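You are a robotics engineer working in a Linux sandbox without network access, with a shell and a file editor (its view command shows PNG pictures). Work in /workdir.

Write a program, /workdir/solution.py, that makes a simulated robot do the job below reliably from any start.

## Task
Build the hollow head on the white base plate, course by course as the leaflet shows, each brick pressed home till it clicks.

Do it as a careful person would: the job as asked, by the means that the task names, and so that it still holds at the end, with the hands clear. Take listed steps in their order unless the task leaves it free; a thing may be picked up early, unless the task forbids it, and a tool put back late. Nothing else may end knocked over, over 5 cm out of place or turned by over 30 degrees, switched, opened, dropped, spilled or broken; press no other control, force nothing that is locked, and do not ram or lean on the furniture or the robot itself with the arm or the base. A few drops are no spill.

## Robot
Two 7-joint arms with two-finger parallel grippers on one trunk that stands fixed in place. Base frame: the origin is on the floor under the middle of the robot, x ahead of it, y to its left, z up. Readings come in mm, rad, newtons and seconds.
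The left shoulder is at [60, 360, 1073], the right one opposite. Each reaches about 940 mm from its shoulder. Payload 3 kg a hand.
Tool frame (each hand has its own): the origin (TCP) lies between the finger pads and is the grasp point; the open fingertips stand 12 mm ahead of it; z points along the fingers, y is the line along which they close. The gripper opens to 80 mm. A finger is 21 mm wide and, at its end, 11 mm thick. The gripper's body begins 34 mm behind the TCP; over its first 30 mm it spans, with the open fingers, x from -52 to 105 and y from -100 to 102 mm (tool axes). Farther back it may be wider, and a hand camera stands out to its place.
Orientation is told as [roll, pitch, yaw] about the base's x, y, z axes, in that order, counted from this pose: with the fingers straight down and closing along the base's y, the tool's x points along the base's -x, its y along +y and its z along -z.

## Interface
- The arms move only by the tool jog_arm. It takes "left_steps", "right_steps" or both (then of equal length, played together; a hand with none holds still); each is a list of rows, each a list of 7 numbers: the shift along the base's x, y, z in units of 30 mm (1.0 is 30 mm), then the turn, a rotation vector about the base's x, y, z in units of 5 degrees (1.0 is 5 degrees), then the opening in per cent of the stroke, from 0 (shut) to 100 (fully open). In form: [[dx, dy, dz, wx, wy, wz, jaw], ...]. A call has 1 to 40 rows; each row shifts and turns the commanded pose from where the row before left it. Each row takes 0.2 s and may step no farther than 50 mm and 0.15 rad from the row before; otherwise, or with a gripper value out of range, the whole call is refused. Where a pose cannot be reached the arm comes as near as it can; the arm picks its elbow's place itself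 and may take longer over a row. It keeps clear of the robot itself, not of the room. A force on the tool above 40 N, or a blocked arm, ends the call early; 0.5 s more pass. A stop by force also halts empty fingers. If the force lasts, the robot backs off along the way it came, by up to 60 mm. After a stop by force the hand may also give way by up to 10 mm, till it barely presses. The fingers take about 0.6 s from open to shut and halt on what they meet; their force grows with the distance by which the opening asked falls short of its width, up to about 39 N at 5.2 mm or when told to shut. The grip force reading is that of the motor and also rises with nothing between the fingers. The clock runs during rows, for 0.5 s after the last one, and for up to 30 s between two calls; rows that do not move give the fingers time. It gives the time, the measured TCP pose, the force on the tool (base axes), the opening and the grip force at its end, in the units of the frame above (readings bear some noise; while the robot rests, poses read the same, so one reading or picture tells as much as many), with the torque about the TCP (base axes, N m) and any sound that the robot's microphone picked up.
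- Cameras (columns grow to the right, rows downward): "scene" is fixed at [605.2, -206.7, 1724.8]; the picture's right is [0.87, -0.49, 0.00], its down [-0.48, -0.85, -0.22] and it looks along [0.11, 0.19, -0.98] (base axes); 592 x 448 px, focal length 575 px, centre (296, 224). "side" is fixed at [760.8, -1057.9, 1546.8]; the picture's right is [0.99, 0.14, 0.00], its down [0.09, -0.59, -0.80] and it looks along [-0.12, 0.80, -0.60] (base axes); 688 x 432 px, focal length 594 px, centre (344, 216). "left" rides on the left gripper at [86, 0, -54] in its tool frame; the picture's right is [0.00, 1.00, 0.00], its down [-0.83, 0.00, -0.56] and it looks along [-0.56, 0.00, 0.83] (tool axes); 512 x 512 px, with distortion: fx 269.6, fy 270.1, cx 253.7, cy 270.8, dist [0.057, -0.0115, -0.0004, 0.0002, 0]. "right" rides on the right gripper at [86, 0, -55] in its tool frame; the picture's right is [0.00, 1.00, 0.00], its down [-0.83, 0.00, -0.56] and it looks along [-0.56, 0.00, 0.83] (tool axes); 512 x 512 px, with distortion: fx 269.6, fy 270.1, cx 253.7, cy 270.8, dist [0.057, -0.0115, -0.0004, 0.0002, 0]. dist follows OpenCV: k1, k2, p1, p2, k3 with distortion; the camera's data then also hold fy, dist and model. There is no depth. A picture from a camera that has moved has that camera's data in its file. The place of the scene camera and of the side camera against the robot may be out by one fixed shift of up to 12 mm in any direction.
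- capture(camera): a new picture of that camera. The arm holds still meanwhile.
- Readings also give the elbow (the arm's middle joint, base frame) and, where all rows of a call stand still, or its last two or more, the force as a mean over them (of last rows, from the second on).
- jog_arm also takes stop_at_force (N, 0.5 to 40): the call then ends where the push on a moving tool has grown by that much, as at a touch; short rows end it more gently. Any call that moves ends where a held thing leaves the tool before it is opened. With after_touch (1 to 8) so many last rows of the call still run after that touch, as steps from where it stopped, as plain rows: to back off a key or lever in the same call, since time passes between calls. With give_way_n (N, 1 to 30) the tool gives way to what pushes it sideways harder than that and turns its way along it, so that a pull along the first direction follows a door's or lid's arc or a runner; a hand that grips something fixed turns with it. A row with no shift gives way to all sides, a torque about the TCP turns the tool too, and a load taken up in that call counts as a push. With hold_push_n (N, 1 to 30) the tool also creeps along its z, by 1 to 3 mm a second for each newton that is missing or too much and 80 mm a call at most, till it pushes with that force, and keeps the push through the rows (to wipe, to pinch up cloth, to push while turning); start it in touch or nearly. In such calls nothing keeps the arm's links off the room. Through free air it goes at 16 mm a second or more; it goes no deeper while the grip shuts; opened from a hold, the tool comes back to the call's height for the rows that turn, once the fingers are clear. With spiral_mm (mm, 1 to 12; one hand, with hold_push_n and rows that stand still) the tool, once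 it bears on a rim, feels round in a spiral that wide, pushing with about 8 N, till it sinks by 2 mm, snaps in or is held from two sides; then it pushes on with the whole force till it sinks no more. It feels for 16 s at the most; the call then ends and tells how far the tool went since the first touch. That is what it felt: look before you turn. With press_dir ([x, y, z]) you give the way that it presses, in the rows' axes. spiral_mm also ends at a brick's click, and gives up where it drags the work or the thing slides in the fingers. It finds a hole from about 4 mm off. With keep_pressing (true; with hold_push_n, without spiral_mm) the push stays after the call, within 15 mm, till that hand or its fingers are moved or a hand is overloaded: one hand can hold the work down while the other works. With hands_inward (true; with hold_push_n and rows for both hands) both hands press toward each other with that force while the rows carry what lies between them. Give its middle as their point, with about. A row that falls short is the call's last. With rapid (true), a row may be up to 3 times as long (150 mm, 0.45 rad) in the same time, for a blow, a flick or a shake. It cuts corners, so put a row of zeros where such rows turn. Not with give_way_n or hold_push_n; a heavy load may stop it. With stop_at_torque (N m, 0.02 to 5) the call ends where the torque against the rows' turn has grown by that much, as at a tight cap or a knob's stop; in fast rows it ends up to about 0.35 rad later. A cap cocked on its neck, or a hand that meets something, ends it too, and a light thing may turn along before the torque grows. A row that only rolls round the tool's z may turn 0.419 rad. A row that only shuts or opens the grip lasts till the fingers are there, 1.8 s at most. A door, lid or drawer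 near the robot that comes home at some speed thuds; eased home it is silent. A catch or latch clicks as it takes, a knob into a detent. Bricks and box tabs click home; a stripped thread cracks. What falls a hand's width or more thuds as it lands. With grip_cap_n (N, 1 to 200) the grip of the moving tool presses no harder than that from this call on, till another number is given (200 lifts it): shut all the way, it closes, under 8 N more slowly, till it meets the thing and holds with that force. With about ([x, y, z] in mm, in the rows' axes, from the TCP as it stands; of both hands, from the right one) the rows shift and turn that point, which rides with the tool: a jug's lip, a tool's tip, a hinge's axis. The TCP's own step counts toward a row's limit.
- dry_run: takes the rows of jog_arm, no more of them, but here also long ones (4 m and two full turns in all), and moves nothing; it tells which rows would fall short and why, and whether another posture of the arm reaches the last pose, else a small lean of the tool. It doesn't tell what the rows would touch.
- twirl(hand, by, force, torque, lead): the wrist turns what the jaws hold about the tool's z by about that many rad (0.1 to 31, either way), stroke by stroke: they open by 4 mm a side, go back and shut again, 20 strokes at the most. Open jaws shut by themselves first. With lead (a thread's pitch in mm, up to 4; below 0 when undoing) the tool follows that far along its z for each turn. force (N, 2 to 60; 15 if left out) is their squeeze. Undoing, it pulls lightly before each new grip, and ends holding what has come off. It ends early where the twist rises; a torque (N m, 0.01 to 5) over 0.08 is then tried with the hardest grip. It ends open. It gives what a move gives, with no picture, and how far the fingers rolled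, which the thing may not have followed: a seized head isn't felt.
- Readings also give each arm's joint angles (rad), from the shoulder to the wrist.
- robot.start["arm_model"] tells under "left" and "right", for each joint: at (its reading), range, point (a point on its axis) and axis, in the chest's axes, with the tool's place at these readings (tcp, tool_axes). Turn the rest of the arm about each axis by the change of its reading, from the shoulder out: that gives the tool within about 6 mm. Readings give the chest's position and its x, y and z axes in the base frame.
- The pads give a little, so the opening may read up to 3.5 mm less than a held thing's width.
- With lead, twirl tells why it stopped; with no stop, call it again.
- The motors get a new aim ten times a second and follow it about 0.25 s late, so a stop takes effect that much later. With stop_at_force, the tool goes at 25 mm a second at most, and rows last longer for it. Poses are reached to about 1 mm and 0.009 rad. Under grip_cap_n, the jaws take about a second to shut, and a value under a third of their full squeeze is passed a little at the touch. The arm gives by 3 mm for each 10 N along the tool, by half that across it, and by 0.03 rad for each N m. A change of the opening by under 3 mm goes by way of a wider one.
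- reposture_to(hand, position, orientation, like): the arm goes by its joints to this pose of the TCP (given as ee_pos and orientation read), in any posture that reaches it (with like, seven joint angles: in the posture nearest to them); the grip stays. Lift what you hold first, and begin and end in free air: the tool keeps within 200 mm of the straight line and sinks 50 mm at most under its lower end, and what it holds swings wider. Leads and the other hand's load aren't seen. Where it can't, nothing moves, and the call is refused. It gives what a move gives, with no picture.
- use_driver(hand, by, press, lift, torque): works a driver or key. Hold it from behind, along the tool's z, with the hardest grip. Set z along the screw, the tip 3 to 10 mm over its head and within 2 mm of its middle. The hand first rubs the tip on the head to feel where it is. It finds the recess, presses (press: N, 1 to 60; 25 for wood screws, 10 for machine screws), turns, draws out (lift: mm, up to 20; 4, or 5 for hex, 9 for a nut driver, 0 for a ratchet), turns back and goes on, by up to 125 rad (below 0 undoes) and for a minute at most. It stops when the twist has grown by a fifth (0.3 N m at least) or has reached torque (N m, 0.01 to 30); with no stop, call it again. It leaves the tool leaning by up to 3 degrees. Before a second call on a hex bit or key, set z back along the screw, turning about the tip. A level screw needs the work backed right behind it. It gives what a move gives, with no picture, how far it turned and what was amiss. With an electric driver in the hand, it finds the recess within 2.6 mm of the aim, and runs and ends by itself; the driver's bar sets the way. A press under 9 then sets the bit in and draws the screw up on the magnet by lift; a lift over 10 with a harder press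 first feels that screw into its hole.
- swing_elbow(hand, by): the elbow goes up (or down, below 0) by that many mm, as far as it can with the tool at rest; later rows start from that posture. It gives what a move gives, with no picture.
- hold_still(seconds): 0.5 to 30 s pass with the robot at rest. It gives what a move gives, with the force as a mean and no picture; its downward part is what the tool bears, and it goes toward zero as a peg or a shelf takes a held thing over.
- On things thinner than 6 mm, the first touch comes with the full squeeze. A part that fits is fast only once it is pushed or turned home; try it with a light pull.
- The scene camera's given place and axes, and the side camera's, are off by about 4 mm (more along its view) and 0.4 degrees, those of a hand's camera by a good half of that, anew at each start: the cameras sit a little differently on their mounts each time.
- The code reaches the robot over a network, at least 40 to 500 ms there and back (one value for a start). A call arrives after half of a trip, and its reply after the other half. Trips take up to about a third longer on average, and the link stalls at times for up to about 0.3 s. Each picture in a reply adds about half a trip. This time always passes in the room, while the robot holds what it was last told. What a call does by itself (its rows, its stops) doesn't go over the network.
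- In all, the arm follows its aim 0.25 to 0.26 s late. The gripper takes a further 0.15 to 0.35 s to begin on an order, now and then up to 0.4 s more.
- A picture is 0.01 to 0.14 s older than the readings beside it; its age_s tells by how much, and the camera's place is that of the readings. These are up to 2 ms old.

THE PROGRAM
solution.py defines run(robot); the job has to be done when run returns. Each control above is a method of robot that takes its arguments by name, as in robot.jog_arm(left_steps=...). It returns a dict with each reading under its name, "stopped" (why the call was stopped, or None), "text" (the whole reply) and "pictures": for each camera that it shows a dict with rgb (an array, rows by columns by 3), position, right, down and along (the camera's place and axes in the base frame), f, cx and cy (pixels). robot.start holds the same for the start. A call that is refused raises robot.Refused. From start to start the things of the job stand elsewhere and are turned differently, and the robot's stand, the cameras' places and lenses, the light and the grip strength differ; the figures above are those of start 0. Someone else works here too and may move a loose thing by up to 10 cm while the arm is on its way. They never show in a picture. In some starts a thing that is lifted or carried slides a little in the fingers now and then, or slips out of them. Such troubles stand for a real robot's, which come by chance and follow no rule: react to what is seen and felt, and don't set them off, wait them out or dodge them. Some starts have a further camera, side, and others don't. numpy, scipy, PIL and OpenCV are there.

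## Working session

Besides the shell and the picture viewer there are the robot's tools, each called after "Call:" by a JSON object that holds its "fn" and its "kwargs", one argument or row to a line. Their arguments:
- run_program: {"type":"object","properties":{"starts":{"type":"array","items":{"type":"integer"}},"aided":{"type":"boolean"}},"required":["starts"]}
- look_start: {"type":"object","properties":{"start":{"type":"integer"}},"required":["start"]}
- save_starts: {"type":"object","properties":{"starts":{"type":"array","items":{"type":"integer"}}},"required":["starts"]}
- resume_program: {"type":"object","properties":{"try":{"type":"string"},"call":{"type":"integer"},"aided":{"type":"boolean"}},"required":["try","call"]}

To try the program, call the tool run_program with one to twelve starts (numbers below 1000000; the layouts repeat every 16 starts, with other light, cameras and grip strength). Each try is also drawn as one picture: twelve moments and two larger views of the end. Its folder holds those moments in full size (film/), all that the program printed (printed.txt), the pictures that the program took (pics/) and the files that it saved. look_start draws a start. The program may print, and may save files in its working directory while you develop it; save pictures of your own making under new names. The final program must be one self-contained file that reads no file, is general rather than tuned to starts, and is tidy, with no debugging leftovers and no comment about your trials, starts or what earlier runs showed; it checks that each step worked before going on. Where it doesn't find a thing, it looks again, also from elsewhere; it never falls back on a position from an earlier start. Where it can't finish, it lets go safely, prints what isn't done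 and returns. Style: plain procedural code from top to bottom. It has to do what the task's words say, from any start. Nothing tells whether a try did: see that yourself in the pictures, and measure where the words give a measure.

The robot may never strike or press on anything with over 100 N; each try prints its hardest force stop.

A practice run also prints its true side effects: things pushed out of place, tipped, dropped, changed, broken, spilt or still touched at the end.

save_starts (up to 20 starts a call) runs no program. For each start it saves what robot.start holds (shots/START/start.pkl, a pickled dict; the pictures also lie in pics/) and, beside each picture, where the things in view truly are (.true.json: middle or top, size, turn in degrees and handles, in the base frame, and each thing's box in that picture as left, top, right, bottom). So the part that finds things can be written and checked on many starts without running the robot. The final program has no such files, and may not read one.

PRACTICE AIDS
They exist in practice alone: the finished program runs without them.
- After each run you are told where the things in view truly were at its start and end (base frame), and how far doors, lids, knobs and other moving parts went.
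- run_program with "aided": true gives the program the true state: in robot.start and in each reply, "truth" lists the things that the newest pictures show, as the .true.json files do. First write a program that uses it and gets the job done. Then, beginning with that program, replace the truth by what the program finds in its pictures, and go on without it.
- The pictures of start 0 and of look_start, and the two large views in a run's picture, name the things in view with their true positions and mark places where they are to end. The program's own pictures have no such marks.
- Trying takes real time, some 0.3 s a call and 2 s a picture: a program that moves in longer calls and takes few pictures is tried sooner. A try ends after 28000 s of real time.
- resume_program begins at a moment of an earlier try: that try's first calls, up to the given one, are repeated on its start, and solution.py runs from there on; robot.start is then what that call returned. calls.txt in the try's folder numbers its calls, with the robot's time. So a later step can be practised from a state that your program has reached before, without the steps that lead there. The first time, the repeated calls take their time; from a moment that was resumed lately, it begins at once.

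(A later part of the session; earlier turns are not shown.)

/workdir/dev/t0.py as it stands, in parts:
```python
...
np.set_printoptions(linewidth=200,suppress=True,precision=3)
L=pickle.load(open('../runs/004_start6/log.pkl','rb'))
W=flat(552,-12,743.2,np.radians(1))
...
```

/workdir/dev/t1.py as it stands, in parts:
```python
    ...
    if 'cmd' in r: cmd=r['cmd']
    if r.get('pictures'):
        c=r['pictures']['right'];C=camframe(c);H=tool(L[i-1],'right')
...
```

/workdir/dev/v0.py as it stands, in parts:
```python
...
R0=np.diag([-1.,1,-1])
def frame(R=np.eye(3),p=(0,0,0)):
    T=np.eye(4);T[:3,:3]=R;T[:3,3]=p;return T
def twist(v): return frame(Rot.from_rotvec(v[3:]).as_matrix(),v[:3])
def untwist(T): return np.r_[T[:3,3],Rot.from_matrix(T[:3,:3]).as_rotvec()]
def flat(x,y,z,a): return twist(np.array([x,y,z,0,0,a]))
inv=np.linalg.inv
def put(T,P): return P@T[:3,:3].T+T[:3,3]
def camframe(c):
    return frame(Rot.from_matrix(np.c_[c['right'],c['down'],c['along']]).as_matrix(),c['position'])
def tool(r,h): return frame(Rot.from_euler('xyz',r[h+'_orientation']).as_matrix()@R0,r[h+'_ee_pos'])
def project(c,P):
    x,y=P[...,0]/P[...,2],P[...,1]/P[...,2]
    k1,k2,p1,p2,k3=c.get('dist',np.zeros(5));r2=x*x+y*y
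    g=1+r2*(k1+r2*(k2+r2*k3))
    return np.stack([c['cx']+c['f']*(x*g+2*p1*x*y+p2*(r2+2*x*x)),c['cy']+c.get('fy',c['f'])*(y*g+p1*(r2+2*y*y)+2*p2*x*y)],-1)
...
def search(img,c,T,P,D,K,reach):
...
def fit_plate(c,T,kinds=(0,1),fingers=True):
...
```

```bash
cd /workdir/dev; cat > t2.py <<'EOF'
import pickle,sys
from v0 import *
np.set_printoptions(linewidth=200,suppress=True,precision=2,sign=' ',floatmode='fixed')
W=flat(552,-12,743.2,np.radians(1))
obs=[]
for f,sel in (('004',range(1,10)),('005',[0,5,10,27,28,29,30,31])):
  L=pickle.load(open(f'../runs/{f}_start6/log.pkl','rb'));k=-1
  for i,r in enumerate(L):
    if r.get('pictures'):
        k+=1
        if k not in sel: continue
        c=r['pictures']['right'];C=camframe(c);H=tool(L[i-1],'right')
        T,(P,q,n,K,res)=fit_plate(c,inv(C)@W)
        obs.append((c,C,H,P,q,n,T))
M=twist(np.array([86,0,-54.4,-0.467,-0.47,1.519]))
S=np.array([1,1,1,1e3,1e3,1e3])
for name in 'CH':
    G=lambda C,H:C if name=='C' else H@M
    def f(v): return np.concatenate([((project(c,put(inv(G(C,H)@twist(v[:6]))@W@twist(v[6:12]),P))*1-q)*n).sum(1) for c,C,H,P,q,n,T in obs])
    s=least_squares(f,np.zeros(12),loss='cauchy',f_scale=.3,x_scale=[1,1,1,.01,.01,.01]*2);v=s.x
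    print(name,v[:6]*S,untwist(W@twist(v[6:]))*S,np.median(abs(f(v))))
    for c,C,H,P,q,n,T in obs: print(untwist(inv(W@twist(v[6:]))@G(C,H)@twist(v[:6])@T)*S, (C@inv(M))[:3,3]-H[:3,3], 1e3*untwist(C@inv(M)@inv(H))[3:])
EOF
python3 t2.py; cd ..; python3 -c "
import pickle,sys
sys.path.insert(0,'dev')
from v0 import *
np.set_printoptions(linewidth=200,suppress=True,precision=3)
for s in range(0,16,2):
    d=pickle.load(open(f'shots/{s}/start.pkl','rb'))
    print(s,[(untwist(inv(tool(d,h))@camframe(d['pictures'][h])),d['pictures'][h]['f']) for h in('left','right')])
"
```

```text
C [-0.36 -1.19 -0.26 -2.56  6.38 -1.02] [551.38 -12.00 742.44  -0.83  -1.87  10.65] 0.22757772678358953
[ 0.10 -0.21  0.06  2.96 -1.90  1.00] [-0.52  0.18  0.07] [-0.31  0.33 -0.05]
[ 0.07 -0.07 -0.23  2.34 -2.00  1.08] [-0.52  0.40 -0.24] [-0.25  0.42  0.12]
[ 0.20 -0.00  0.27  2.23 -4.07  1.04] [-0.40  0.39  0.30] [-0.07 -0.00 -0.07]
[ 0.09  0.04 -0.15  1.88  4.00  1.36] [-0.45  0.61 -0.23] [-1.98  1.33 -0.16]
[ 0.04  0.33 -0.43 -1.12  3.73  0.65] [-0.97  0.56 -0.69] [-3.98  0.01 -0.61]
[-0.12  0.05  0.16 -1.57 -1.68  1.33] [-0.45  0.37 -0.05] [-1.40 -2.74  1.32]
[ 0.00 -0.12  0.22 -5.19 -1.93  1.70] [-0.64 -0.39 -0.02] [-3.38 -1.68 -0.12]
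[ 0.00 -0.02 -0.10 -0.31 -2.80  1.50] [-0.49 -0.10 -0.12] [-0.64 -2.37  0.30]
[ 0.03 -0.05 -0.31  2.17 -0.67  0.76] [-0.47  0.23 -0.17] [-0.23 -0.89  0.02]
[ 0.15  0.12  0.04  2.76 -2.94  1.52] [-0.53  0.51  0.05] [-0.24  0.55  0.29]
[ 0.04  0.30  0.13  2.89 -2.87  1.95] [-0.52  0.69  0.17] [-0.42  0.36  0.14]
[ 0.07  0.20 -0.17  2.63 -2.53  1.60] [-0.51  0.61 -0.11] [-0.12  0.14  0.23]
[ 0.08  0.14 -0.02  2.63 -1.17 -0.00] [-0.31  0.55 -0.01] [-0.55  0.40 -1.40]
[ 0.27  0.10 -0.35  0.66 -2.00  2.16] [-0.57  0.64 -0.36] [-1.57  0.05  0.73]
[ 0.08  0.02 -0.23 -1.31  4.05 -0.41] [-0.86  0.59 -0.47] [-3.52  0.15  1.34]
[-0.15  0.05  0.07 -3.21 -2.74  0.23] [-0.53  0.04 -0.25] [-2.45 -2.79 -0.84]
[-0.11 -0.00 -0.13  2.21 -2.01  0.86] [-0.74  0.37 -0.11] [-1.75  0.49 -0.07]
H [ 0.02 -0.54 -0.70 -1.32  5.56 -2.79] [551.99 -12.08 743.23   0.32   0.11  12.77] 0.18635679068878963
[ 0.14 -0.07 -0.19  0.45 -2.95 -0.06] [-0.52  0.18  0.07] [-0.31  0.33 -0.05]
[ 0.18 -0.08 -0.16 -0.23 -3.13 -0.15] [-0.52  0.40 -0.24] [-0.25  0.42  0.12]
[ 0.20  0.03 -0.20 -0.51 -4.78  0.00] [-0.40  0.39  0.30] [-0.07 -0.00 -0.07]
[-0.20 -0.10 -0.08  0.76 -0.12  0.40] [-0.45  0.61 -0.23] [-1.98  1.33 -0.16]
[ 0.03  0.01  0.12  1.45 -0.37  0.15] [-0.97  0.56 -0.69] [-3.98  0.01 -0.61]
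[-0.06 -0.19 -0.00 -1.03  1.15 -1.10] [-0.45  0.37 -0.05] [-1.40 -2.74  1.32]
[ 0.14  0.17  0.04 -1.02 -1.45  0.70] [-0.64 -0.39 -0.02] [-3.38 -1.68 -0.12]
[-0.07  0.20 -0.02 -0.54 -0.35  0.09] [-0.49 -0.10 -0.12] [-0.64 -2.37  0.30]
[-0.05  0.02 -0.23 -0.40 -0.49 -0.37] [-0.47  0.23 -0.17] [-0.23 -0.89  0.02]
[ 0.28  0.02 -0.19  0.17 -4.21  0.12] [-0.53  0.51  0.05] [-0.24  0.55  0.29]
[ 0.15  0.02 -0.21  0.49 -3.95  0.71] [-0.52  0.69  0.17] [-0.42  0.36  0.14]
[ 0.16 -0.01 -0.22 -0.07 -3.38  0.27] [-0.51  0.61 -0.11] [-0.12  0.14  0.23]
[ 0.11  0.00 -0.26  0.67 -2.29  0.69] [-0.31  0.55 -0.01] [-0.55  0.40 -1.40]
[ 0.22 -0.10 -0.12 -0.79 -2.78 -0.15] [-0.57  0.64 -0.36] [-1.57  0.05  0.73]
[ 0.03  0.02 -0.01 -0.19  0.55 -2.46] [-0.86  0.59 -0.47] [-3.52  0.15  1.34]
[-0.06 -0.11  0.07 -0.62 -0.60  0.34] [-0.53  0.04 -0.25] [-2.45 -2.79 -0.84]
[ 0.21  0.08 -0.19  1.15 -3.23 -0.18] [-0.74  0.37 -0.11] [-1.75  0.49 -0.07]
0 [(array([ 86.4  ,   0.2  , -54.7  ,  -0.466,  -0.467,   1.519]), 269.6), (array([ 86.5  ,  -0.4  , -54.4  ,  -0.466,  -0.467,   1.519]), 269.6)]
2 [(array([ 86.4  ,  -0.6  , -55.   ,  -0.467,  -0.469,   1.519]), 269.6), (array([ 86.1  ,  -0.6  , -54.5  ,  -0.467,  -0.469,   1.519]), 269.6)]
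4 [(array([ 86.4  ,   0.8  , -54.9  ,  -0.468,  -0.467,   1.519]), 269.6), (array([ 86.3  ,   0.3  , -54.5  ,  -0.468,  -0.467,   1.52 ]), 269.6)]
6 [(array([ 86.3  ,   1.   , -54.7  ,  -0.467,  -0.47 ,   1.519]), 269.6), (array([ 86.2  ,   0.3  , -54.4  ,  -0.467,  -0.47 ,   1.519]), 269.6)]
8 [(array([ 86.6  ,   0.4  , -54.9  ,  -0.469,  -0.467,   1.52 ]), 269.6), (array([ 86.8  ,   0.   , -54.2  ,  -0.468,  -0.467,   1.52 ]), 269.6)]
10 [(array([ 85.2  ,   0.3  , -54.8  ,  -0.468,  -0.467,   1.522]), 269.6), (array([ 85.1  ,   0.7  , -54.5  ,  -0.468,  -0.467,   1.522]), 269.6)]
12 [(array([ 85.7  ,   0.9  , -55.2  ,  -0.468,  -0.467,   1.519]), 269.6), (array([ 86.3  ,   0.6  , -54.2  ,  -0.468,  -0.468,   1.519]), 269.6)]
14 [(array([ 85.4  ,  -0.6  , -54.8  ,  -0.469,  -0.467,   1.519]), 269.6), (array([ 85.4  ,  -0.5  , -54.3  ,  -0.469,  -0.467,   1.519]), 269.6)]
```

```bash
cd /workdir/dev; cat > t3.py <<'EOF'
exec(open('t2.py').read().split("for name in")[0])
def lens(c,v):
    d=dict(c);d['f']=c['f']+v[0];d['fy']=c['fy']+v[1];d['cx']=c['cx']+v[2];d['cy']=c['cy']+v[3];d['dist']=c['dist']+np.r_[v[4:6],0,0,0];return d
N=len(obs)
edge=[(P[:,2]==0)*1. for c,C,H,P,q,n,T in obs]
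def f(v): return np.concatenate([((project(lens(c,v[:6]),put(T@twist(v[9+6*i:15+6*i]),P*(1,1,1+v[7])+v[8]*edge[i][:,None]*np.c_[np.sign(P[:,0])*(abs(P[:,0])==56),np.sign(P[:,1])*(abs(P[:,1])==48),0*P[:,0]]))-q)*n).sum(1)+v[6]*edge[i] for i,(c,C,H,P,q,n,T) in enumerate(obs)])
s=least_squares(f,np.zeros(9+6*N),loss='cauchy',f_scale=.3,x_scale=[1,1,1,1,.01,.01,.1,.1,.1]+[1,1,1,.01,.01,.01]*N);v=s.x
print(np.median(abs(f(v*0))),np.median(abs(f(v))),v[:9]*[1,1,1,1,1e3,1e3,1,1,1])
Ts=[o[-1]@twist(v[9+6*i:15+6*i]) for i,o in enumerate(obs)]
g=lambda u:np.array([untwist(inv(W@twist(u[6:]))@o[2]@M@twist(u[:6])@T)*[1,1,1,100,100,100] for o,T in zip(obs,Ts)])
u=least_squares(lambda u:g(u).ravel(),np.zeros(12)).x
print(u[:6]*S,untwist(W@twist(u[6:]))*S);print(g(u)*[1,1,1,10,10,10])
EOF
python3 t3.py
```

```text
0.11482082271928758 0.08592435681661784 [ 2.47  2.05 -0.36  2.20  3.26 -2.99  0.17  0.26 -0.18]
[-0.02 -0.11 -1.63 -5.63  4.72 -2.13] [552.04 -12.08 742.84   0.57   0.26  12.09]
[[ 0.23 -0.02 -0.66  0.59 -0.11  0.08]
 [ 0.04 -0.06  0.07 -0.46 -0.08 -0.04]
 [-0.06  0.01  0.29 -0.56 -0.54  0.33]
 [-0.27 -0.11  0.03 -1.33 -0.12  0.14]
 [ 0.01 -0.03  0.27 -0.99 -0.63  0.64]
 [-0.14 -0.15  0.14  0.99  1.00 -0.57]
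 [ 0.11  0.20  0.16  0.64 -1.92  0.47]
 [-0.03  0.13 -0.19  1.14  1.73 -0.24]
 [ 0.02  0.07 -0.39  0.10  2.92 -0.18]
 [ 0.09  0.01  0.16 -0.35 -0.56  0.02]
 [-0.03  0.01  0.12 -0.30 -0.36  0.44]
 [-0.01 -0.01  0.10 -0.52  0.07  0.24]
 [-0.00  0.02 -0.21  0.35 -3.48  0.68]
 [ 0.05 -0.10  0.11 -0.44  2.40  0.17]
 [-0.04 -0.01 -0.01  1.46  0.23 -2.39]
 [-0.10 -0.06  0.10 -1.69 -0.26  0.27]
 [ 0.12  0.10 -0.08  1.35 -0.30 -0.06]]
```

```bash
cd /workdir/dev; cat > v1.py <<'EOF'
from v0 import *
import itertools
def corners(lo,hi): return np.array(list(itertools.product(*zip(lo,hi))),float)
def studs(n):
    a=np.arange(12)*np.pi/6
    ring=np.c_[2.4*np.cos(a),2.4*np.sin(a),0*a]
    return [np.vstack([ring+[x,y,9.6],ring+[x,y,11.3]]) for x in (np.arange(n)-(n-1)/2)*8 for y in (-4,4)]
def fingers(opening):
    return [corners((-10.5,s*opening/2,-7),(10.5,s*(opening/2+13),12)) for s in (-1,1)]+[corners((-10.5,s*(opening/2+3),-40),(10.5,s*(opening/2+26),-5)) for s in (-1,1)]
def cover(c,solids):
    m=np.zeros(c['rgb'].shape[:2],'u1')
    for P in solids:
        cv2.fillConvexPoly(m,cv2.convexHull((project(c,P)*16).round().astype('i')),1,shift=4)
    return m
def brick_marks(n,eye):
    half=np.array([4*n-.1,7.9,4.8]);mid=np.array([0,0,4.8]);P=[];D=[]
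    e=eye-mid;I=np.eye(3)
    for ax in range(3):
        i,j=(ax+1)%3,(ax+2)%3
        for si in(-1,1):
            for sj in(-1,1):
                fi,fj=si*e[i]>half[i],sj*e[j]>half[j]
                if fi!=fj:
                    for t in np.linspace(1-half[ax],half[ax]-1,int(2*half[ax])):
                        P.append(mid+I[ax]*t+I[i]*si*half[i]+I[j]*sj*half[j]);D.append((I[ax],I[j]*sj if fi else I[i]*si))
    return np.array(P),np.array(D)
def fit_brick(c,T,n,others,sig,reaches=(8,4,2,1.5)):
    img=255-c['rgb'][...,2].astype('f')
    T0=T;v=np.zeros(6)
    for reach in reaches:
        P,D=brick_marks(n,inv(T)[:3,3])
        D[:,1]=np.cross(D[:,0],P-inv(T)[:3,3]);D[:,1]*=(np.sign((D[:,1]*(P-[0,0,4.8])).sum(1))/np.linalg.norm(D[:,1],axis=1))[:,None]
        m=cover(c,others+[put(T,s) for s in studs(n)])
        q,nn,ok,b=search(img,c,T,P,D,np.zeros(len(P)),reach)
        u=project(c,put(T,P))
        for d in(0,2,4):
            w=np.clip(u+nn*d,0,511).round().astype(int);ok&=m[w[:,1],w[:,0]]==0
        P,q,nn=P[ok],q[ok],nn[ok]
        f=lambda v:np.r_[((project(c,put(T0@twist(v),P))-q)*nn).sum(1),v/sig*.3]
        v=least_squares(f,v,loss='cauchy',f_scale=max(.3,reach/4),x_scale=[1,1,1,.05,.05,.05]).x
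        T=T0@twist(v)
    return T,(P,q,nn,f(v)[:-6])
EOF
cat > t4.py <<'EOF'
import pickle,sys
from v1 import *
np.set_printoptions(linewidth=200,suppress=True,precision=2,sign=' ',floatmode='fixed')
M=twist(np.array([86,0,-54.4,-0.467,-0.47,1.519]))@twist(np.array([0.02,-0.54,-0.70,-1.32e-3,5.56e-3,-2.79e-3]))
L=pickle.load(open('../runs/004_start6/log.pkl','rb'));k=-1
S=np.array([1,1,1,1e3,1e3,1e3]);vis=[]
for i,r in enumerate(L):
    if r.get('pictures'):
        k+=1
        if k<10: continue
        c=r['pictures']['right'];H=tool(L[i-1],'right');C=H@M
        F=[put(inv(M),p) for p in fingers(L[i-1]['right_opening'])]
        if k<13: B=flat(665,-121,740,np.radians(16));sig=np.array([3,3,.01,1e-4,1e-4,.1])
        else: B=H@frame(R0,(-1,0,15.1));sig=np.array([3,1,2,1e-3,1e-3,.03])
        T,(P,q,n,res)=fit_brick(c,inv(C)@B,4,F,sig)
        print(k,untwist(C@T)*S,untwist(inv(H)@C@T@frame(R0))*S,len(P),np.median(abs(res)),np.median(res))
        u=project(c,T[:3,3]).astype(int)-[60,40]
        im=cv2.resize(c['rgb'][u[1]:u[1]+120,u[0]:u[0]+120],None,fx=4,fy=4,interpolation=0)
        for p in q: cv2.circle(im,tuple(((p-u+.5)*4).astype(int)),1,(255,0,0),-1)
        for f in F: cv2.polylines(im,[cv2.convexHull(((project(c,f)-u+.5)*4).astype('i'))],True,(0,255,0))
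        vis.append(im)
cv2.imwrite('../view/a.png',np.hstack([vis[2],vis[4],vis[6]])[...,::-1])
EOF
python3 t4.py
```

```text
10 [ 665.11 -121.19  740.00   -0.00    0.00  287.52] [-2.41  2.17 99.71 -0.01  2.00 -8.52] 105 0.17127984438126695 0.16793441841215434
11 [ 665.19 -120.88  740.00   -0.00    0.00  286.30] [-1.95  2.77 38.91 -0.01  2.00 -8.30] 97 0.3209541490744366 0.3209541490744366
12 [ 665.10 -120.87  740.00   -0.00    0.01  283.19] [-1.96  2.59 15.01 -0.00  2.01 -5.19] 75 0.2669899031468113 0.2669899031468113
13 [ 666.82 -123.07  739.27    0.25   -1.88  283.12] [-3.00  0.00 15.84  0.01  0.11 -5.12] 28 0.03201414421659955 0.016429515312360764
14 [ 667.17 -121.68  774.18    0.24   -1.77  282.40] [-2.86  0.02 15.73  0.01  0.22 -4.40] 30 0.04149477466855982 0.014626103888261069
15 [554.80 -14.66 769.70   4.97   2.30  24.53] [-2.84  0.00 15.70  0.01  0.25 -3.54] 30 0.04914132000535975 0.02185660028366628
16 [553.93 -14.75 747.30   4.95   1.96  23.95] [-2.96  0.01 15.80  0.03 -0.09 -2.95] 30 0.04612582879391447 0.0058756645242595655
```

View /workdir/view/a.png

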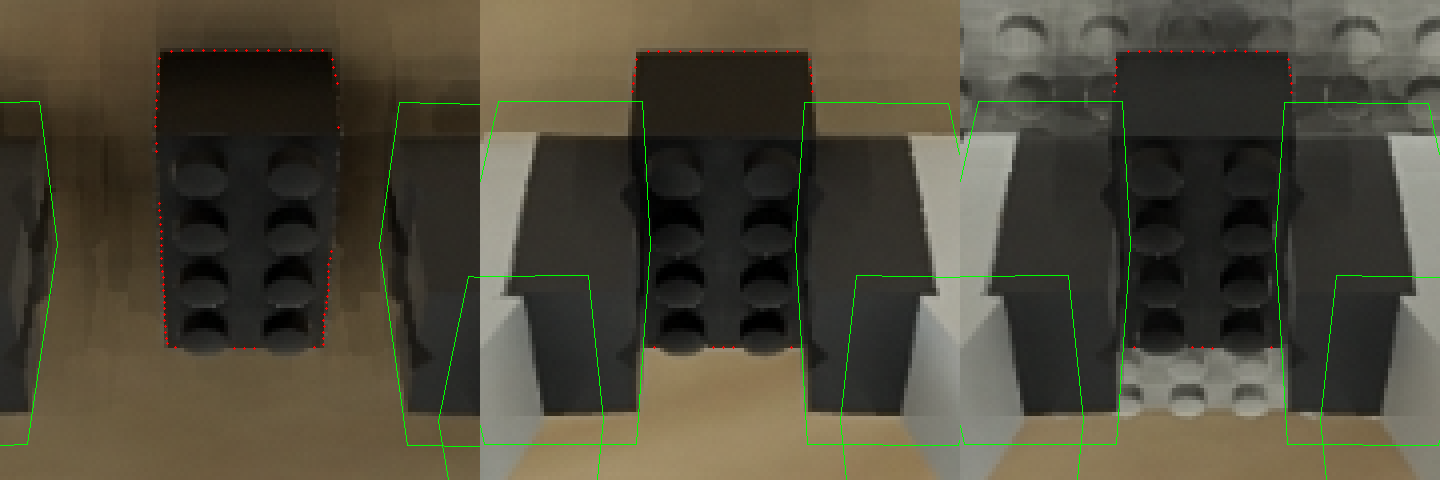

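```bash
cd /workdir; cat > dev/x0.py <<'EOF'
import pickle
np.set_printoptions(linewidth=200,suppress=True,precision=2)
M=twist(np.array([86,0,-54.4,-0.467,-0.47,1.519]))@twist(np.array([0.02,-0.54,-0.70,-1.32e-3,5.56e-3,-2.79e-3]))
W=flat(552.0,-12.08,743.2,.0125)
G={};LOG=[]
h='right'
def jog(rows,h='right',**kw):
    r=G['robot'].jog_arm(**{h+'_steps':[[float(x) for x in q] for q in rows]},**kw);G['r']=r;LOG.append(r)
    return r
def move(T,jaw,h='right',step=35,still=1,**kw):
    A=G[h];w=Rot.from_matrix(T[:3,:3]@A[:3,:3].T).as_rotvec();d=T[:3,3]-A[:3,3]
    n=int(max(np.linalg.norm(d)/step,np.linalg.norm(w)/0.12))+1
    r=jog([list(d/n/30)+list(np.degrees(w)/n/5)+[jaw]]*n+[[0]*6+[jaw]]*still,h,**kw)
    H=tool(r,h);G[h]=H if r['stopped'] or np.linalg.norm(H[:3,3]-T[:3,3])>2.5 else T
    return r
def settle(T,jaw,tol=.3):
    move(T,jaw)
    for i in range(15):
        H=tool(G['r'],h);e=T[:3,3]-H[:3,3];w=Rot.from_matrix(T[:3,:3]@H[:3,:3].T).as_rotvec()
        if np.linalg.norm(e[:2])<tol and abs(e[2])<.6 and np.linalg.norm(w)<.006: break
        jog([list(e*.7/30)+list(np.degrees(w)*.7/5)+[jaw],[0]*6+[jaw]])
    G[h]=T
    return i
def cap():
    r=G['robot'].capture(camera=h);LOG.append(r);return r['pictures'][h]
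def up(d): return frame(p=(0,0,d))
def show(tag,T):
    r=G['r'];e=untwist(inv(T@frame(R0))@tool(r,h)@frame(R0))
    print(tag,e[:3],(e[3:]*1e3).round(),r[h+'_ft_force'],r[h+'_ft_torque'],r['stopped'],{k:v for k,v in r.items() if not k.startswith(('left','right','chest','truth','pictures','text','stopped'))})
def pick(x,y,yaw,n,off=0,tip=3.):
    B=flat(x,y,740,np.radians(yaw))
    move(up(80)@G[h],40);move(up(60)@B@frame(R0),40);c=cap();C=tool(G['r'],h)@M
    F=[put(inv(M),p) for p in fingers(32)]
    B=C@fit_brick(c,inv(C)@B,n,F,np.array([3,3,.01,1e-4,1e-4,.1]))[0]
    settle(B@frame(R0,(off,0,12+tip)),40,.6)
    jog([[0]*6+[0]]*6);I=inv(tool(G['r'],h))@B
    I=frame(R0,(I[0,3],0,I[2,3]))
    move(up(40)@G[h],0);c=cap()
    F=[put(inv(M),p) for p in fingers(15)]
    J=M@fit_brick(c,inv(M)@I,n,F,np.array([3,1,.01,1e-3,1e-3,.03]))[0]
    print('in hand',I[:3,3],untwist(J@frame(R0))*[1,1,1,1e3,1e3,1e3],G['r'][h+'_opening'])
    return J
def begin(robot):
    G['robot']=robot;G['r']=robot.start
    for a in('left','right'):G[a]=tool(robot.start,a)
    move(frame(R0,(350,480,1100)),100,'left')
EOF
cat > dev/x1.py <<'EOF'
def run(robot):
    begin(robot)
    J=pick(665,-121,16,4)
    T=W@frame(p=(0,-24,0))@inv(J)
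    move(up(20)@T,0)
    for off in (2,1.5,1.1,.8,.5,0):
        print('offset',off,settle(up(3.5)@T@frame(p=(0,off,0)),0));show('hover',T)
        for k in range(12):
            r=jog([[0,0,-.7/30,0,0,0,0],[0]*7]);show('   ',T)
            if r[h+'_ft_force'][2]>14 or r['stopped']: break
        cap()
        if tool(r,h)[2,3]-T[2,3]<.9: break
        G[h]=tool(r,h);move(up(6)@G[h],0)
    for f in (15,22,30):
        r=jog([[0]*7]*6,hold_push_n=f);show('push %d'%f,T)
    print(r['text'])
    G[h]=tool(r,h)
    jog([[0]*6+[30]]*4);show('open',T);move(up(30)@G[h],30);cap()
    pickle.dump(LOG,open('log.pkl','wb'))
EOF
cat dev/v0.py <(tail -n +2 dev/v1.py) dev/x0.py dev/x1.py > solution.py
```

```text
(no output)
```

Call:
{"fn": "run_program", "kwargs": {
  "starts": [6]
}}

```text
start 6: the program ran to its end; ended at 114 s after 111 calls; force stops 0; side effects: none; picture: runs/006_start6/film.png
truly, at the start (base frame, mm): white base plate middle [552.0, -12.0, 742.0], turned 1.0 degrees; black two-by-four brick middle [647.0, -246.0, 746.0], turned 56.0 degrees; yellow two-by-four brick middle [385.0, 182.0, 746.0], turned 166.0 degrees; black two-by-four brick middle [745.0, -191.0, 746.0], turned -1.0 degrees; black two-by-four brick middle [837.0, -224.0, 746.0], turned -129.0 degrees; black two-by-six brick middle [511.0, 155.0, 746.0], turned -119.0 degrees; black two-by-six brick middle [619.0, -182.0, 746.0], turned -47.0 degrees; black two-by-six brick middle [445.0, 158.0, 746.0], turned 33.0 degrees; black two-by-six brick middle [517.0, -171.0, 746.0], turned -44.0 degrees; black two-by-four brick middle [665.0, -121.0, 746.0], turned 16.0 degrees; black two-by-four brick middle [403.0, 3.0, 746.0], turned 112.0 degrees; black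 two-by-four brick middle [424.0, -62.0, 746.0], turned -20.0 degrees; yellow two-by-two brick middle [372.0, -29.0, 746.0], turned -41.0 degrees; black two-by-two brick middle [316.0, 36.0, 746.0], turned 154.0 degrees; yellow two-by-two brick middle [664.0, -50.0, 746.0], turned -11.0 degrees; black two-by-four brick middle [380.0, 68.0, 746.0], turned -49.0 degrees
truly, at the end (base frame, mm): white base plate middle [554.0, -9.0, 742.0], turned 1.0 degrees; black two-by-four brick middle [647.0, -246.0, 746.0], turned 56.0 degrees; yellow two-by-four brick middle [385.0, 182.0, 746.0], turned 166.0 degrees; black two-by-four brick middle [745.0, -191.0, 746.0], turned -1.0 degrees; black two-by-four brick middle [837.0, -224.0, 746.0], turned -129.0 degrees; black two-by-six brick middle [511.0, 155.0, 746.0], turned -119.0 degrees; black two-by-six brick middle [619.0, -182.0, 746.0], turned -47.0 degrees; black two-by-six brick middle [445.0, 158.0, 746.0], turned 33.0 degrees; black two-by-six brick middle [517.0, -171.0, 746.0], turned -44.0 degrees; black two-by-four brick middle [554.0, -33.0, 749.0], turned 1.0 degrees; black two-by-four brick middle [403.0, 3.0, 746.0], turned 112.0 degrees; black two-by-four brick middle [424.0, -62.0, 746.0], turned -20.0 degrees; yellow two-by-two brick middle [372.0, -29.0, 746.0], turned -41.0 degrees; black two-by-two brick middle [316.0, 36.0, 746.0], turned 154.0 degrees; yellow two-by-two brick middle [664.0, -50.0, 746.0], turned -11.0 degrees; black two-by-four brick middle [380.0, 68.0, 746.0], turned -49.0 degrees
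] None {'t': 80.1}
offset 0.8 11
hover [-0.27  0.93  3.4 ] [-2.  1. -0.] [0.4, 0.3, -0.2] [0.01, 0.03, -0.01] None {'t': 93.0}
    [-0.37  1.03  3.3 ] [-2.  2. -0.] [0.5, -0.5, 0.6] [0.02, 0.02, 0.01] None {'t': 94.0}
    [-0.27  1.03  2.4 ] [-2.  2. -0.] [-0.4, 0.2, 0.1] [-0.02, 0.02, 0.01] None {'t': 95.0}
    [-0.27  1.23  1.5 ] [-2.  2. -0.] [0.7, 1.1, 0.2] [0.02, 0.01, 0.01] None {'t': 95.9}
    [0.44 2.02 1.19] [-2.  1. -0.] [0.0, -0.2, 1.3] [0.04, 0.0, 0.01] None {'t': 96.9}
    [-0.76  1.63  1.2 ] [-2.  1. -0.] [1.1, 0.2, 2.7] [0.0, -0.06, -0.03] None {'t': 97.9}
    [-0.76  1.63  1.2 ] [-2.  1. -0.] [-1.0, -1.2, 5.0] [0.03, -0.02, -0.01] None {'t': 98.9}
    [-0.76  1.63  1.1 ] [-2.  1. -0.] [-2.0, -1.0, 7.1] [-0.04, 0.03, 0.01] None {'t': 99.8}
    [-0.66  1.63  1.1 ] [-2.  1. -0.] [-1.3, -0.6, 8.3] [0.03, -0.02, -0.02] None {'t': 100.8}
    [-0.06  1.92  1.  ] [ 0.  1. -0.] [-2.4, -0.7, 8.8] [0.01, 0.06, -0.01] None {'t': 101.8}
    [-0.06  1.92  1.  ] [ 0.  1. -0.] [-2.0, -0.9, 9.1] [0.01, 0.02, 0.02] None {'t': 102.8}
    [0.24 2.12 0.99] [-2.  1. -0.] [-3.1, -2.3, 10.7] [-0.03, 0.01, 0.0] None {'t': 103.8}
    [0.24 2.12 0.89] [ 2. -3. -0.] [-0.9, -1.1, 12.4] [-0.02, -0.01, -0.02] None {'t': 104.7}
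push 15 [0.24 2.12 0.89] [ 2. -3. -0.] [-2.7, -1.8, 16.0] [-0.06, 0.04, -0.05] None {'t': 106.6}
push 22 [0.34 2.22 0.69] [ 2. -4. -0.] [-5.7, -2.7, 22.4] [-0.09, 0.07, 0.03] None {'t': 108.4}
push 30 [ 1.35  3.01 -0.61] [ 2. -4. -0.] [-7.1, -5.4, 29.2] [-0.11, 0.2, 0.0] None {'t': 110.2, 'heard': 'click'}
t: 110.2
left_ee_pos: [349.3, 479.5, 1101.4]
left_orientation: [0.0, 0.0, 0.0]
left_ft_force: [0.4, -0.5, -0.1]
left_mean force: [0.03, -0.17, 0.0]
left_ft_torque: [0.01, -0.03, 0.02]
left_opening: 79.9
left_grip_force: 0.1
left_joint angles: [-0.051, -0.817, -0.286, 2.679, -0.218, 1.265, -0.183]
left_elbow: [-116.4, 376.2, 1347.8]
right_ee_pos: [553.1, -33.1, 757.9]
right_orientation: [0.002, -0.005, 0.01]
right_ft_force: [-7.1, -5.4, 29.2]
right_mean force: [-7.3, -4.59, 28.8]
right_ft_torque: [-0.11, 0.2, 0.0]
right_opening: 14.5
right_grip_force: 37.1
right_joint angles: [0.489, 0.663, 0.089, 2.021, -0.126, 0.457, 0.661]
right_elbow: [287.5, -233.0, 1271.1]
right joints allow a turn about the tool's z of: [2.094, -4.887]
chest position: [-0.7, -0.1, 1072.9]
chest axes: [[1.0, 0.0, 0.0007], [0.0, 1.0, 0.0001], [-0.0007, -0.0001, 1.0]]
heard: click
open [ 1.65  3.31 -0.51] [ 0. -3. -0.] [-0.8, -0.7, 0.0] [-0.02, -0.03, -0.04] None {'t': 112.5}
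```

```bash
cd /workdir; cat $(ls -d runs/* | tail -1)/printed.txt | cut -c1-220
```

```text
in hand [-0.21  0.   15.3 ] [-0.51  0.04 15.31 -0.    0.53 -2.21] 14.5
offset 2 4
hover [0.15 2.22 3.99] [-2.  3. -1.] [0.1, -1.0, 0.4] [-0.02, -0.03, 0.01] None {'t': 24.1}
    [-0.05  2.32  2.3 ] [-2.  3. -1.] [0.3, 0.9, -0.7] [0.04, -0.03, -0.04] None {'t': 25.0}
    [0.05 2.32 1.5 ] [-2.  3. -1.] [0.6, 0.2, 0.3] [-0.01, -0.01, -0.02] None {'t': 26.0}
    [0.05 2.32 1.5 ] [-2.  3. -1.] [0.2, 0.6, 1.0] [-0.02, -0.02, -0.03] None {'t': 27.0}
    [0.05 2.42 1.5 ] [-2.  1. -1.] [-0.9, -0.3, 1.9] [0.02, -0.01, -0.02] None {'t': 28.0}
    [-0.35  2.83  1.5 ] [-2.  1. -1.] [0.4, -0.7, 2.7] [0.07, -0.02, -0.03] None {'t': 29.0}
    [-0.25  2.93  1.5 ] [-2. -1. -1.] [-1.3, -1.2, 5.9] [0.0, -0.05, -0.02] None {'t': 29.9}
    [-0.05  3.02  1.5 ] [ 0. -1. -1.] [-1.2, -1.7, 7.7] [0.02, -0.04, 0.0] None {'t': 30.9}
    [-0.05  3.02  1.5 ] [ 0. -1. -1.] [-1.5, -0.6, 6.8] [0.0, -0.07, 0.03] None {'t': 31.9}
    [-0.05  3.02  1.5 ] [ 0. -2. -1.] [-0.4, 0.4, 9.0] [0.0, -0.11, 0.01] None {'t': 32.9}
    [-0.05  3.02  1.5 ] [ 0. -2. -1.] [-0.4, 0.4, 8.8] [-0.01, -0.11, -0.02] None {'t': 33.9}
    [-0.05  3.02  1.5 ] [-0. -4. -1.] [-0.8, -0.2, 10.2] [0.03, -0.07, -0.04] None {'t': 34.9}
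    [-0.05  3.02  1.5 ] [ 0. -2. -1.] [-2.5, -0.9, 12.8] [-0.03, -0.1, 0.02] None {'t': 35.8}
offset 1.5 4
hover [-0.26  1.53  3.7 ] [-2.  3. -1.] [-0.5, -0.4, -0.2] [0.0, -0.01, 0.0] None {'t': 41.8}
    [-0.26  1.53  3.6 ] [-2.  3. -1.] [0.4, 0.7, -0.2] [0.01, -0.01, 0.02] None {'t': 42.8}
    [-0.46  1.33  2.5 ] [-2.  3. -1.] [0.1, 0.0, -0.3] [0.02, 0.0, 0.0] None {'t': 43.8}
    [-0.16  1.52  1.6 ] [-2.  3. -1.] [-0.4, -0.1, -0.1] [-0.01, 0.0, 0.03] None {'t': 44.8}
    [-0.06  1.62  1.4 ] [-2.  1. -1.] [0.1, -0.2, 2.2] [-0.02, -0.03, 0.01] None {'t': 45.8}
    [-0.06  1.62  1.4 ] [-2.  1. -1.] [1.2, 0.2, 2.5] [0.01, -0.06, -0.01] None {'t': 46.7}
    [-0.06  1.62  1.4 ] [-3.  1. -1.] [-2.2, -1.1, 4.5] [0.01, -0.03, -0.01] None {'t': 47.7}
    [0.04 1.72 1.4 ] [-3. -1. -1.] [-2.2, -0.4, 7.8] [-0.05, -0.08, -0.02] None {'t': 48.7}
    [0.04 1.72 1.4 ] [-3. -1. -1.] [-1.6, -1.0, 6.8] [-0.04, -0.08, 0.02] None {'t': 49.7}
    [0.24 1.82 1.39] [-3. -3. -3.] [-2.0, -1.0, 9.8] [-0.09, -0.08, -0.03] None {'t': 50.6}
    [0.44 1.92 1.39] [-3. -3. -3.] [-3.6, -1.4, 11.5] [-0.13, -0.08, -0.03] None {'t': 51.6}
    [0.44 1.92 1.39] [-3. -3. -3.] [-2.3, -1.1, 12.0] [-0.11, -0.07, -0.02] None {'t': 52.6}
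    [0.44 1.92 1.39] [-3. -3. -1.] [-4.3, -0.4, 16.0] [-0.13, -0.01, -0.05] None {'t': 53.6}
offset 1.1 13
hover [-0.06  1.22  3.6 ] [-1.  3.  1.] [-0.1, 0.7, -0.1] [0.0, -0.01, -0.03] None {'t': 68.4}
    [0.04 1.42 3.5 ] [-1.  3.  1.] [1.0, 0.1, 0.5] [0.02, 0.02, -0.03] None {'t': 69.4}
    [0.04 1.42 2.5 ] [-1.  3.  1.] [0.0, 0.2, 0.3] [-0.03, 0.0, 0.03] None {'t': 70.3}
    [-0.47  0.53  1.5 ] [-1.  3.  1.] [-0.1, -0.5, 0.2] [-0.01, 0.04, 0.01] None {'t': 71.3}
    [0.54 1.42 1.39] [-1.  1.  1.] [0.2, -0.2, 1.8] [0.01, -0.04, 0.01] None {'t': 72.3}
    [0.44 1.42 1.39] [-1.  1.  1.] [1.2, 0.2, 2.5] [0.02, -0.09, 0.02] None {'t': 73.3}
    [0.34 1.32 1.39] [-2. -1. -0.] [0.0, 1.2, 4.4] [-0.03, -0.07, 0.03] None {'t': 74.3}
    [0.34 1.32 1.39] [-2. -1. -0.] [0.6, 0.3, 4.4] [0.01, -0.03, 0.03] None {'t': 75.2}
    [0.34 1.32 1.39] [-2. -3. -0.] [0.2, 0.7, 5.9] [-0.01, -0.08, 0.01] None {'t': 76.2}
    [0.44 1.42 1.29] [-4. -3. -1.] [-2.3, 0.1, 9.8] [-0.08, -0.11, -0.07] None {'t': 77.2}
    [0.54 1.52 1.29] [-4. -3. -1.] [-2.7, -1.5, 9.4] [-0.1, -0.07, -0.04] None {'t': 78.2}
    [0.54 1.42 1.29] [-2. -3. -0.] [-0.2, 0.2, 10.6] [-0.1, -0.04, -0.04] None {'t': 79.2}
    [0.54 1.52 1.29] [-4. -3. -1.] [-0.5, -1.8, 12.0] [-0.12, -0.02, 0.0] None {'t': 80.1}
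offset 0.8 11
hover [-0.27  0.93  3.4 ] [-2.  1. -0.] [0.4, 0.3, -0.2] [0.01, 0.03, -0.01] None {'t': 93.0}
    [-0.37  1.03  3.3 ] [-2.  2. -0.] [0.5, -0.5, 0.6] [0.02, 0.02, 0.01] None {'t': 94.0}
    [-0.27  1.03  2.4 ] [-2.  2. -0.] [-0.4, 0.2, 0.1] [-0.02, 0.02, 0.01] None {'t': 95.0}
    [-0.27  1.23  1.5 ] [-2.  2. -0.] [0.7, 1.1, 0.2] [0.02, 0.01, 0.01] None {'t': 95.9}
    [0.44 2.02 1.19] [-2.  1. -0.] [0.0, -0.2, 1.3] [0.04, 0.0, 0.01] None {'t': 96.9}
    [-0.76  1.63  1.2 ] [-2.  1. -0.] [1.1, 0.2, 2.7] [0.0, -0.06, -0.03] None {'t': 97.9}
    [-0.76  1.63  1.2 ] [-2.  1. -0.] [-1.0, -1.2, 5.0] [0.03, -0.02, -0.01] None {'t': 98.9}
    [-0.76  1.63  1.1 ] [-2.  1. -0.] [-2.0, -1.0, 7.1] [-0.04, 0.03, 0.01] None {'t': 99.8}
    [-0.66  1.63  1.1 ] [-2.  1. -0.] [-1.3, -0.6, 8.3] [0.03, -0.02, -0.02] None {'t': 100.8}
    [-0.06  1.92  1.  ] [ 0.  1. -0.] [-2.4, -0.7, 8.8] [0.01, 0.06, -0.01] None {'t': 101.8}
    [-0.06  1.92  1.  ] [ 0.  1. -0.] [-2.0, -0.9, 9.1] [0.01, 0.02, 0.02] None {'t': 102.8}
    [0.24 2.12 0.99] [-2.  1. -0.] [-3.1, -2.3, 10.7] [-0.03, 0.01, 0.0] None {'t': 103.8}
    [0.24 2.12 0.89] [ 2. -3. -0.] [-0.9, -1.1, 12.4] [-0.02, -0.01, -0.02] None {'t': 104.7}
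push 15 [0.24 2.12 0.89] [ 2. -3. -0.] [-2.7, -1.8, 16.0] [-0.06, 0.04, -0.05] None {'t': 106.6}
push 22 [0.34 2.22 0.69] [ 2. -4. -0.] [-5.7, -2.7, 22.4] [-0.09, 0.07, 0.03] None {'t': 108.4}
push 30 [ 1.35  3.01 -0.61] [ 2. -4. -0.] [-7.1, -5.4, 29.2] [-0.11, 0.2, 0.0] None {'t': 110.2, 'heard': 'click'}
t: 110.2
left_ee_pos: [349.3, 479.5, 1101.4]
left_orientation: [0.0, 0.0, 0.0]
left_ft_force: [0.4, -0.5, -0.1]
left_mean force: [0.03, -0.17, 0.0]
left_ft_torque: [0.01, -0.03, 0.02]
left_opening: 79.9
left_grip_force: 0.1
left_joint angles: [-0.051, -0.817, -0.286, 2.679, -0.218, 1.265, -0.183]
left_elbow: [-116.4, 376.2, 1347.8]
right_ee_pos: [553.1, -33.1, 757.9]
right_orientation: [0.002, -0.005, 0.01]
right_ft_force: [-7.1, -5.4, 29.2]
right_mean force: [-7.3, -4.59, 28.8]
right_ft_torque: [-0.11, 0.2, 0.0]
right_opening: 14.5
right_grip_force: 37.1
right_joint angles: [0.489, 0.663, 0.089, 2.021, -0.126, 0.457, 0.661]
right_elbow: [287.5, -233.0, 1271.1]
right joints allow a turn about the tool's z of: [2.094, -4.887]
chest position: [-0.7, -0.1, 1072.9]
chest axes: [[1.0, 0.0, 0.0007], [0.0, 1.0, 0.0001], [-0.0007, -0.0001, 1.0]]
heard: click
open [ 1.65  3.31 -0.51] [ 0. -3. -0.] [-0.8, -0.7, 0.0] [-0.02, -0.03, -0.04] None {'t': 112.5}
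```

```bash
cd /workdir; python3 -c "
import cv2,numpy as np
rows=[]
for s,c,x,y in [(7,'scene',200,110),(13,'scene',260,220),(10,'left',0,100)]:
    im=cv2.imread(f'shots/{s}/pics/000_{c}.png')[y:y+190,x:x+260].astype('f')
    l=np.log(im+8)
    g=lambda a:np.dstack([np.clip(a,0,255)]*3)
    rows.append(cv2.resize(np.hstack([im,g(im[...,0]),g((l[...,2]-l[...,0])*200+30)]).astype('u1'),None,fx=2,fy=2,interpolation=0))
cv2.imwrite('view/a.png',np.vstack(rows))
"
```

```text
(no output)
```

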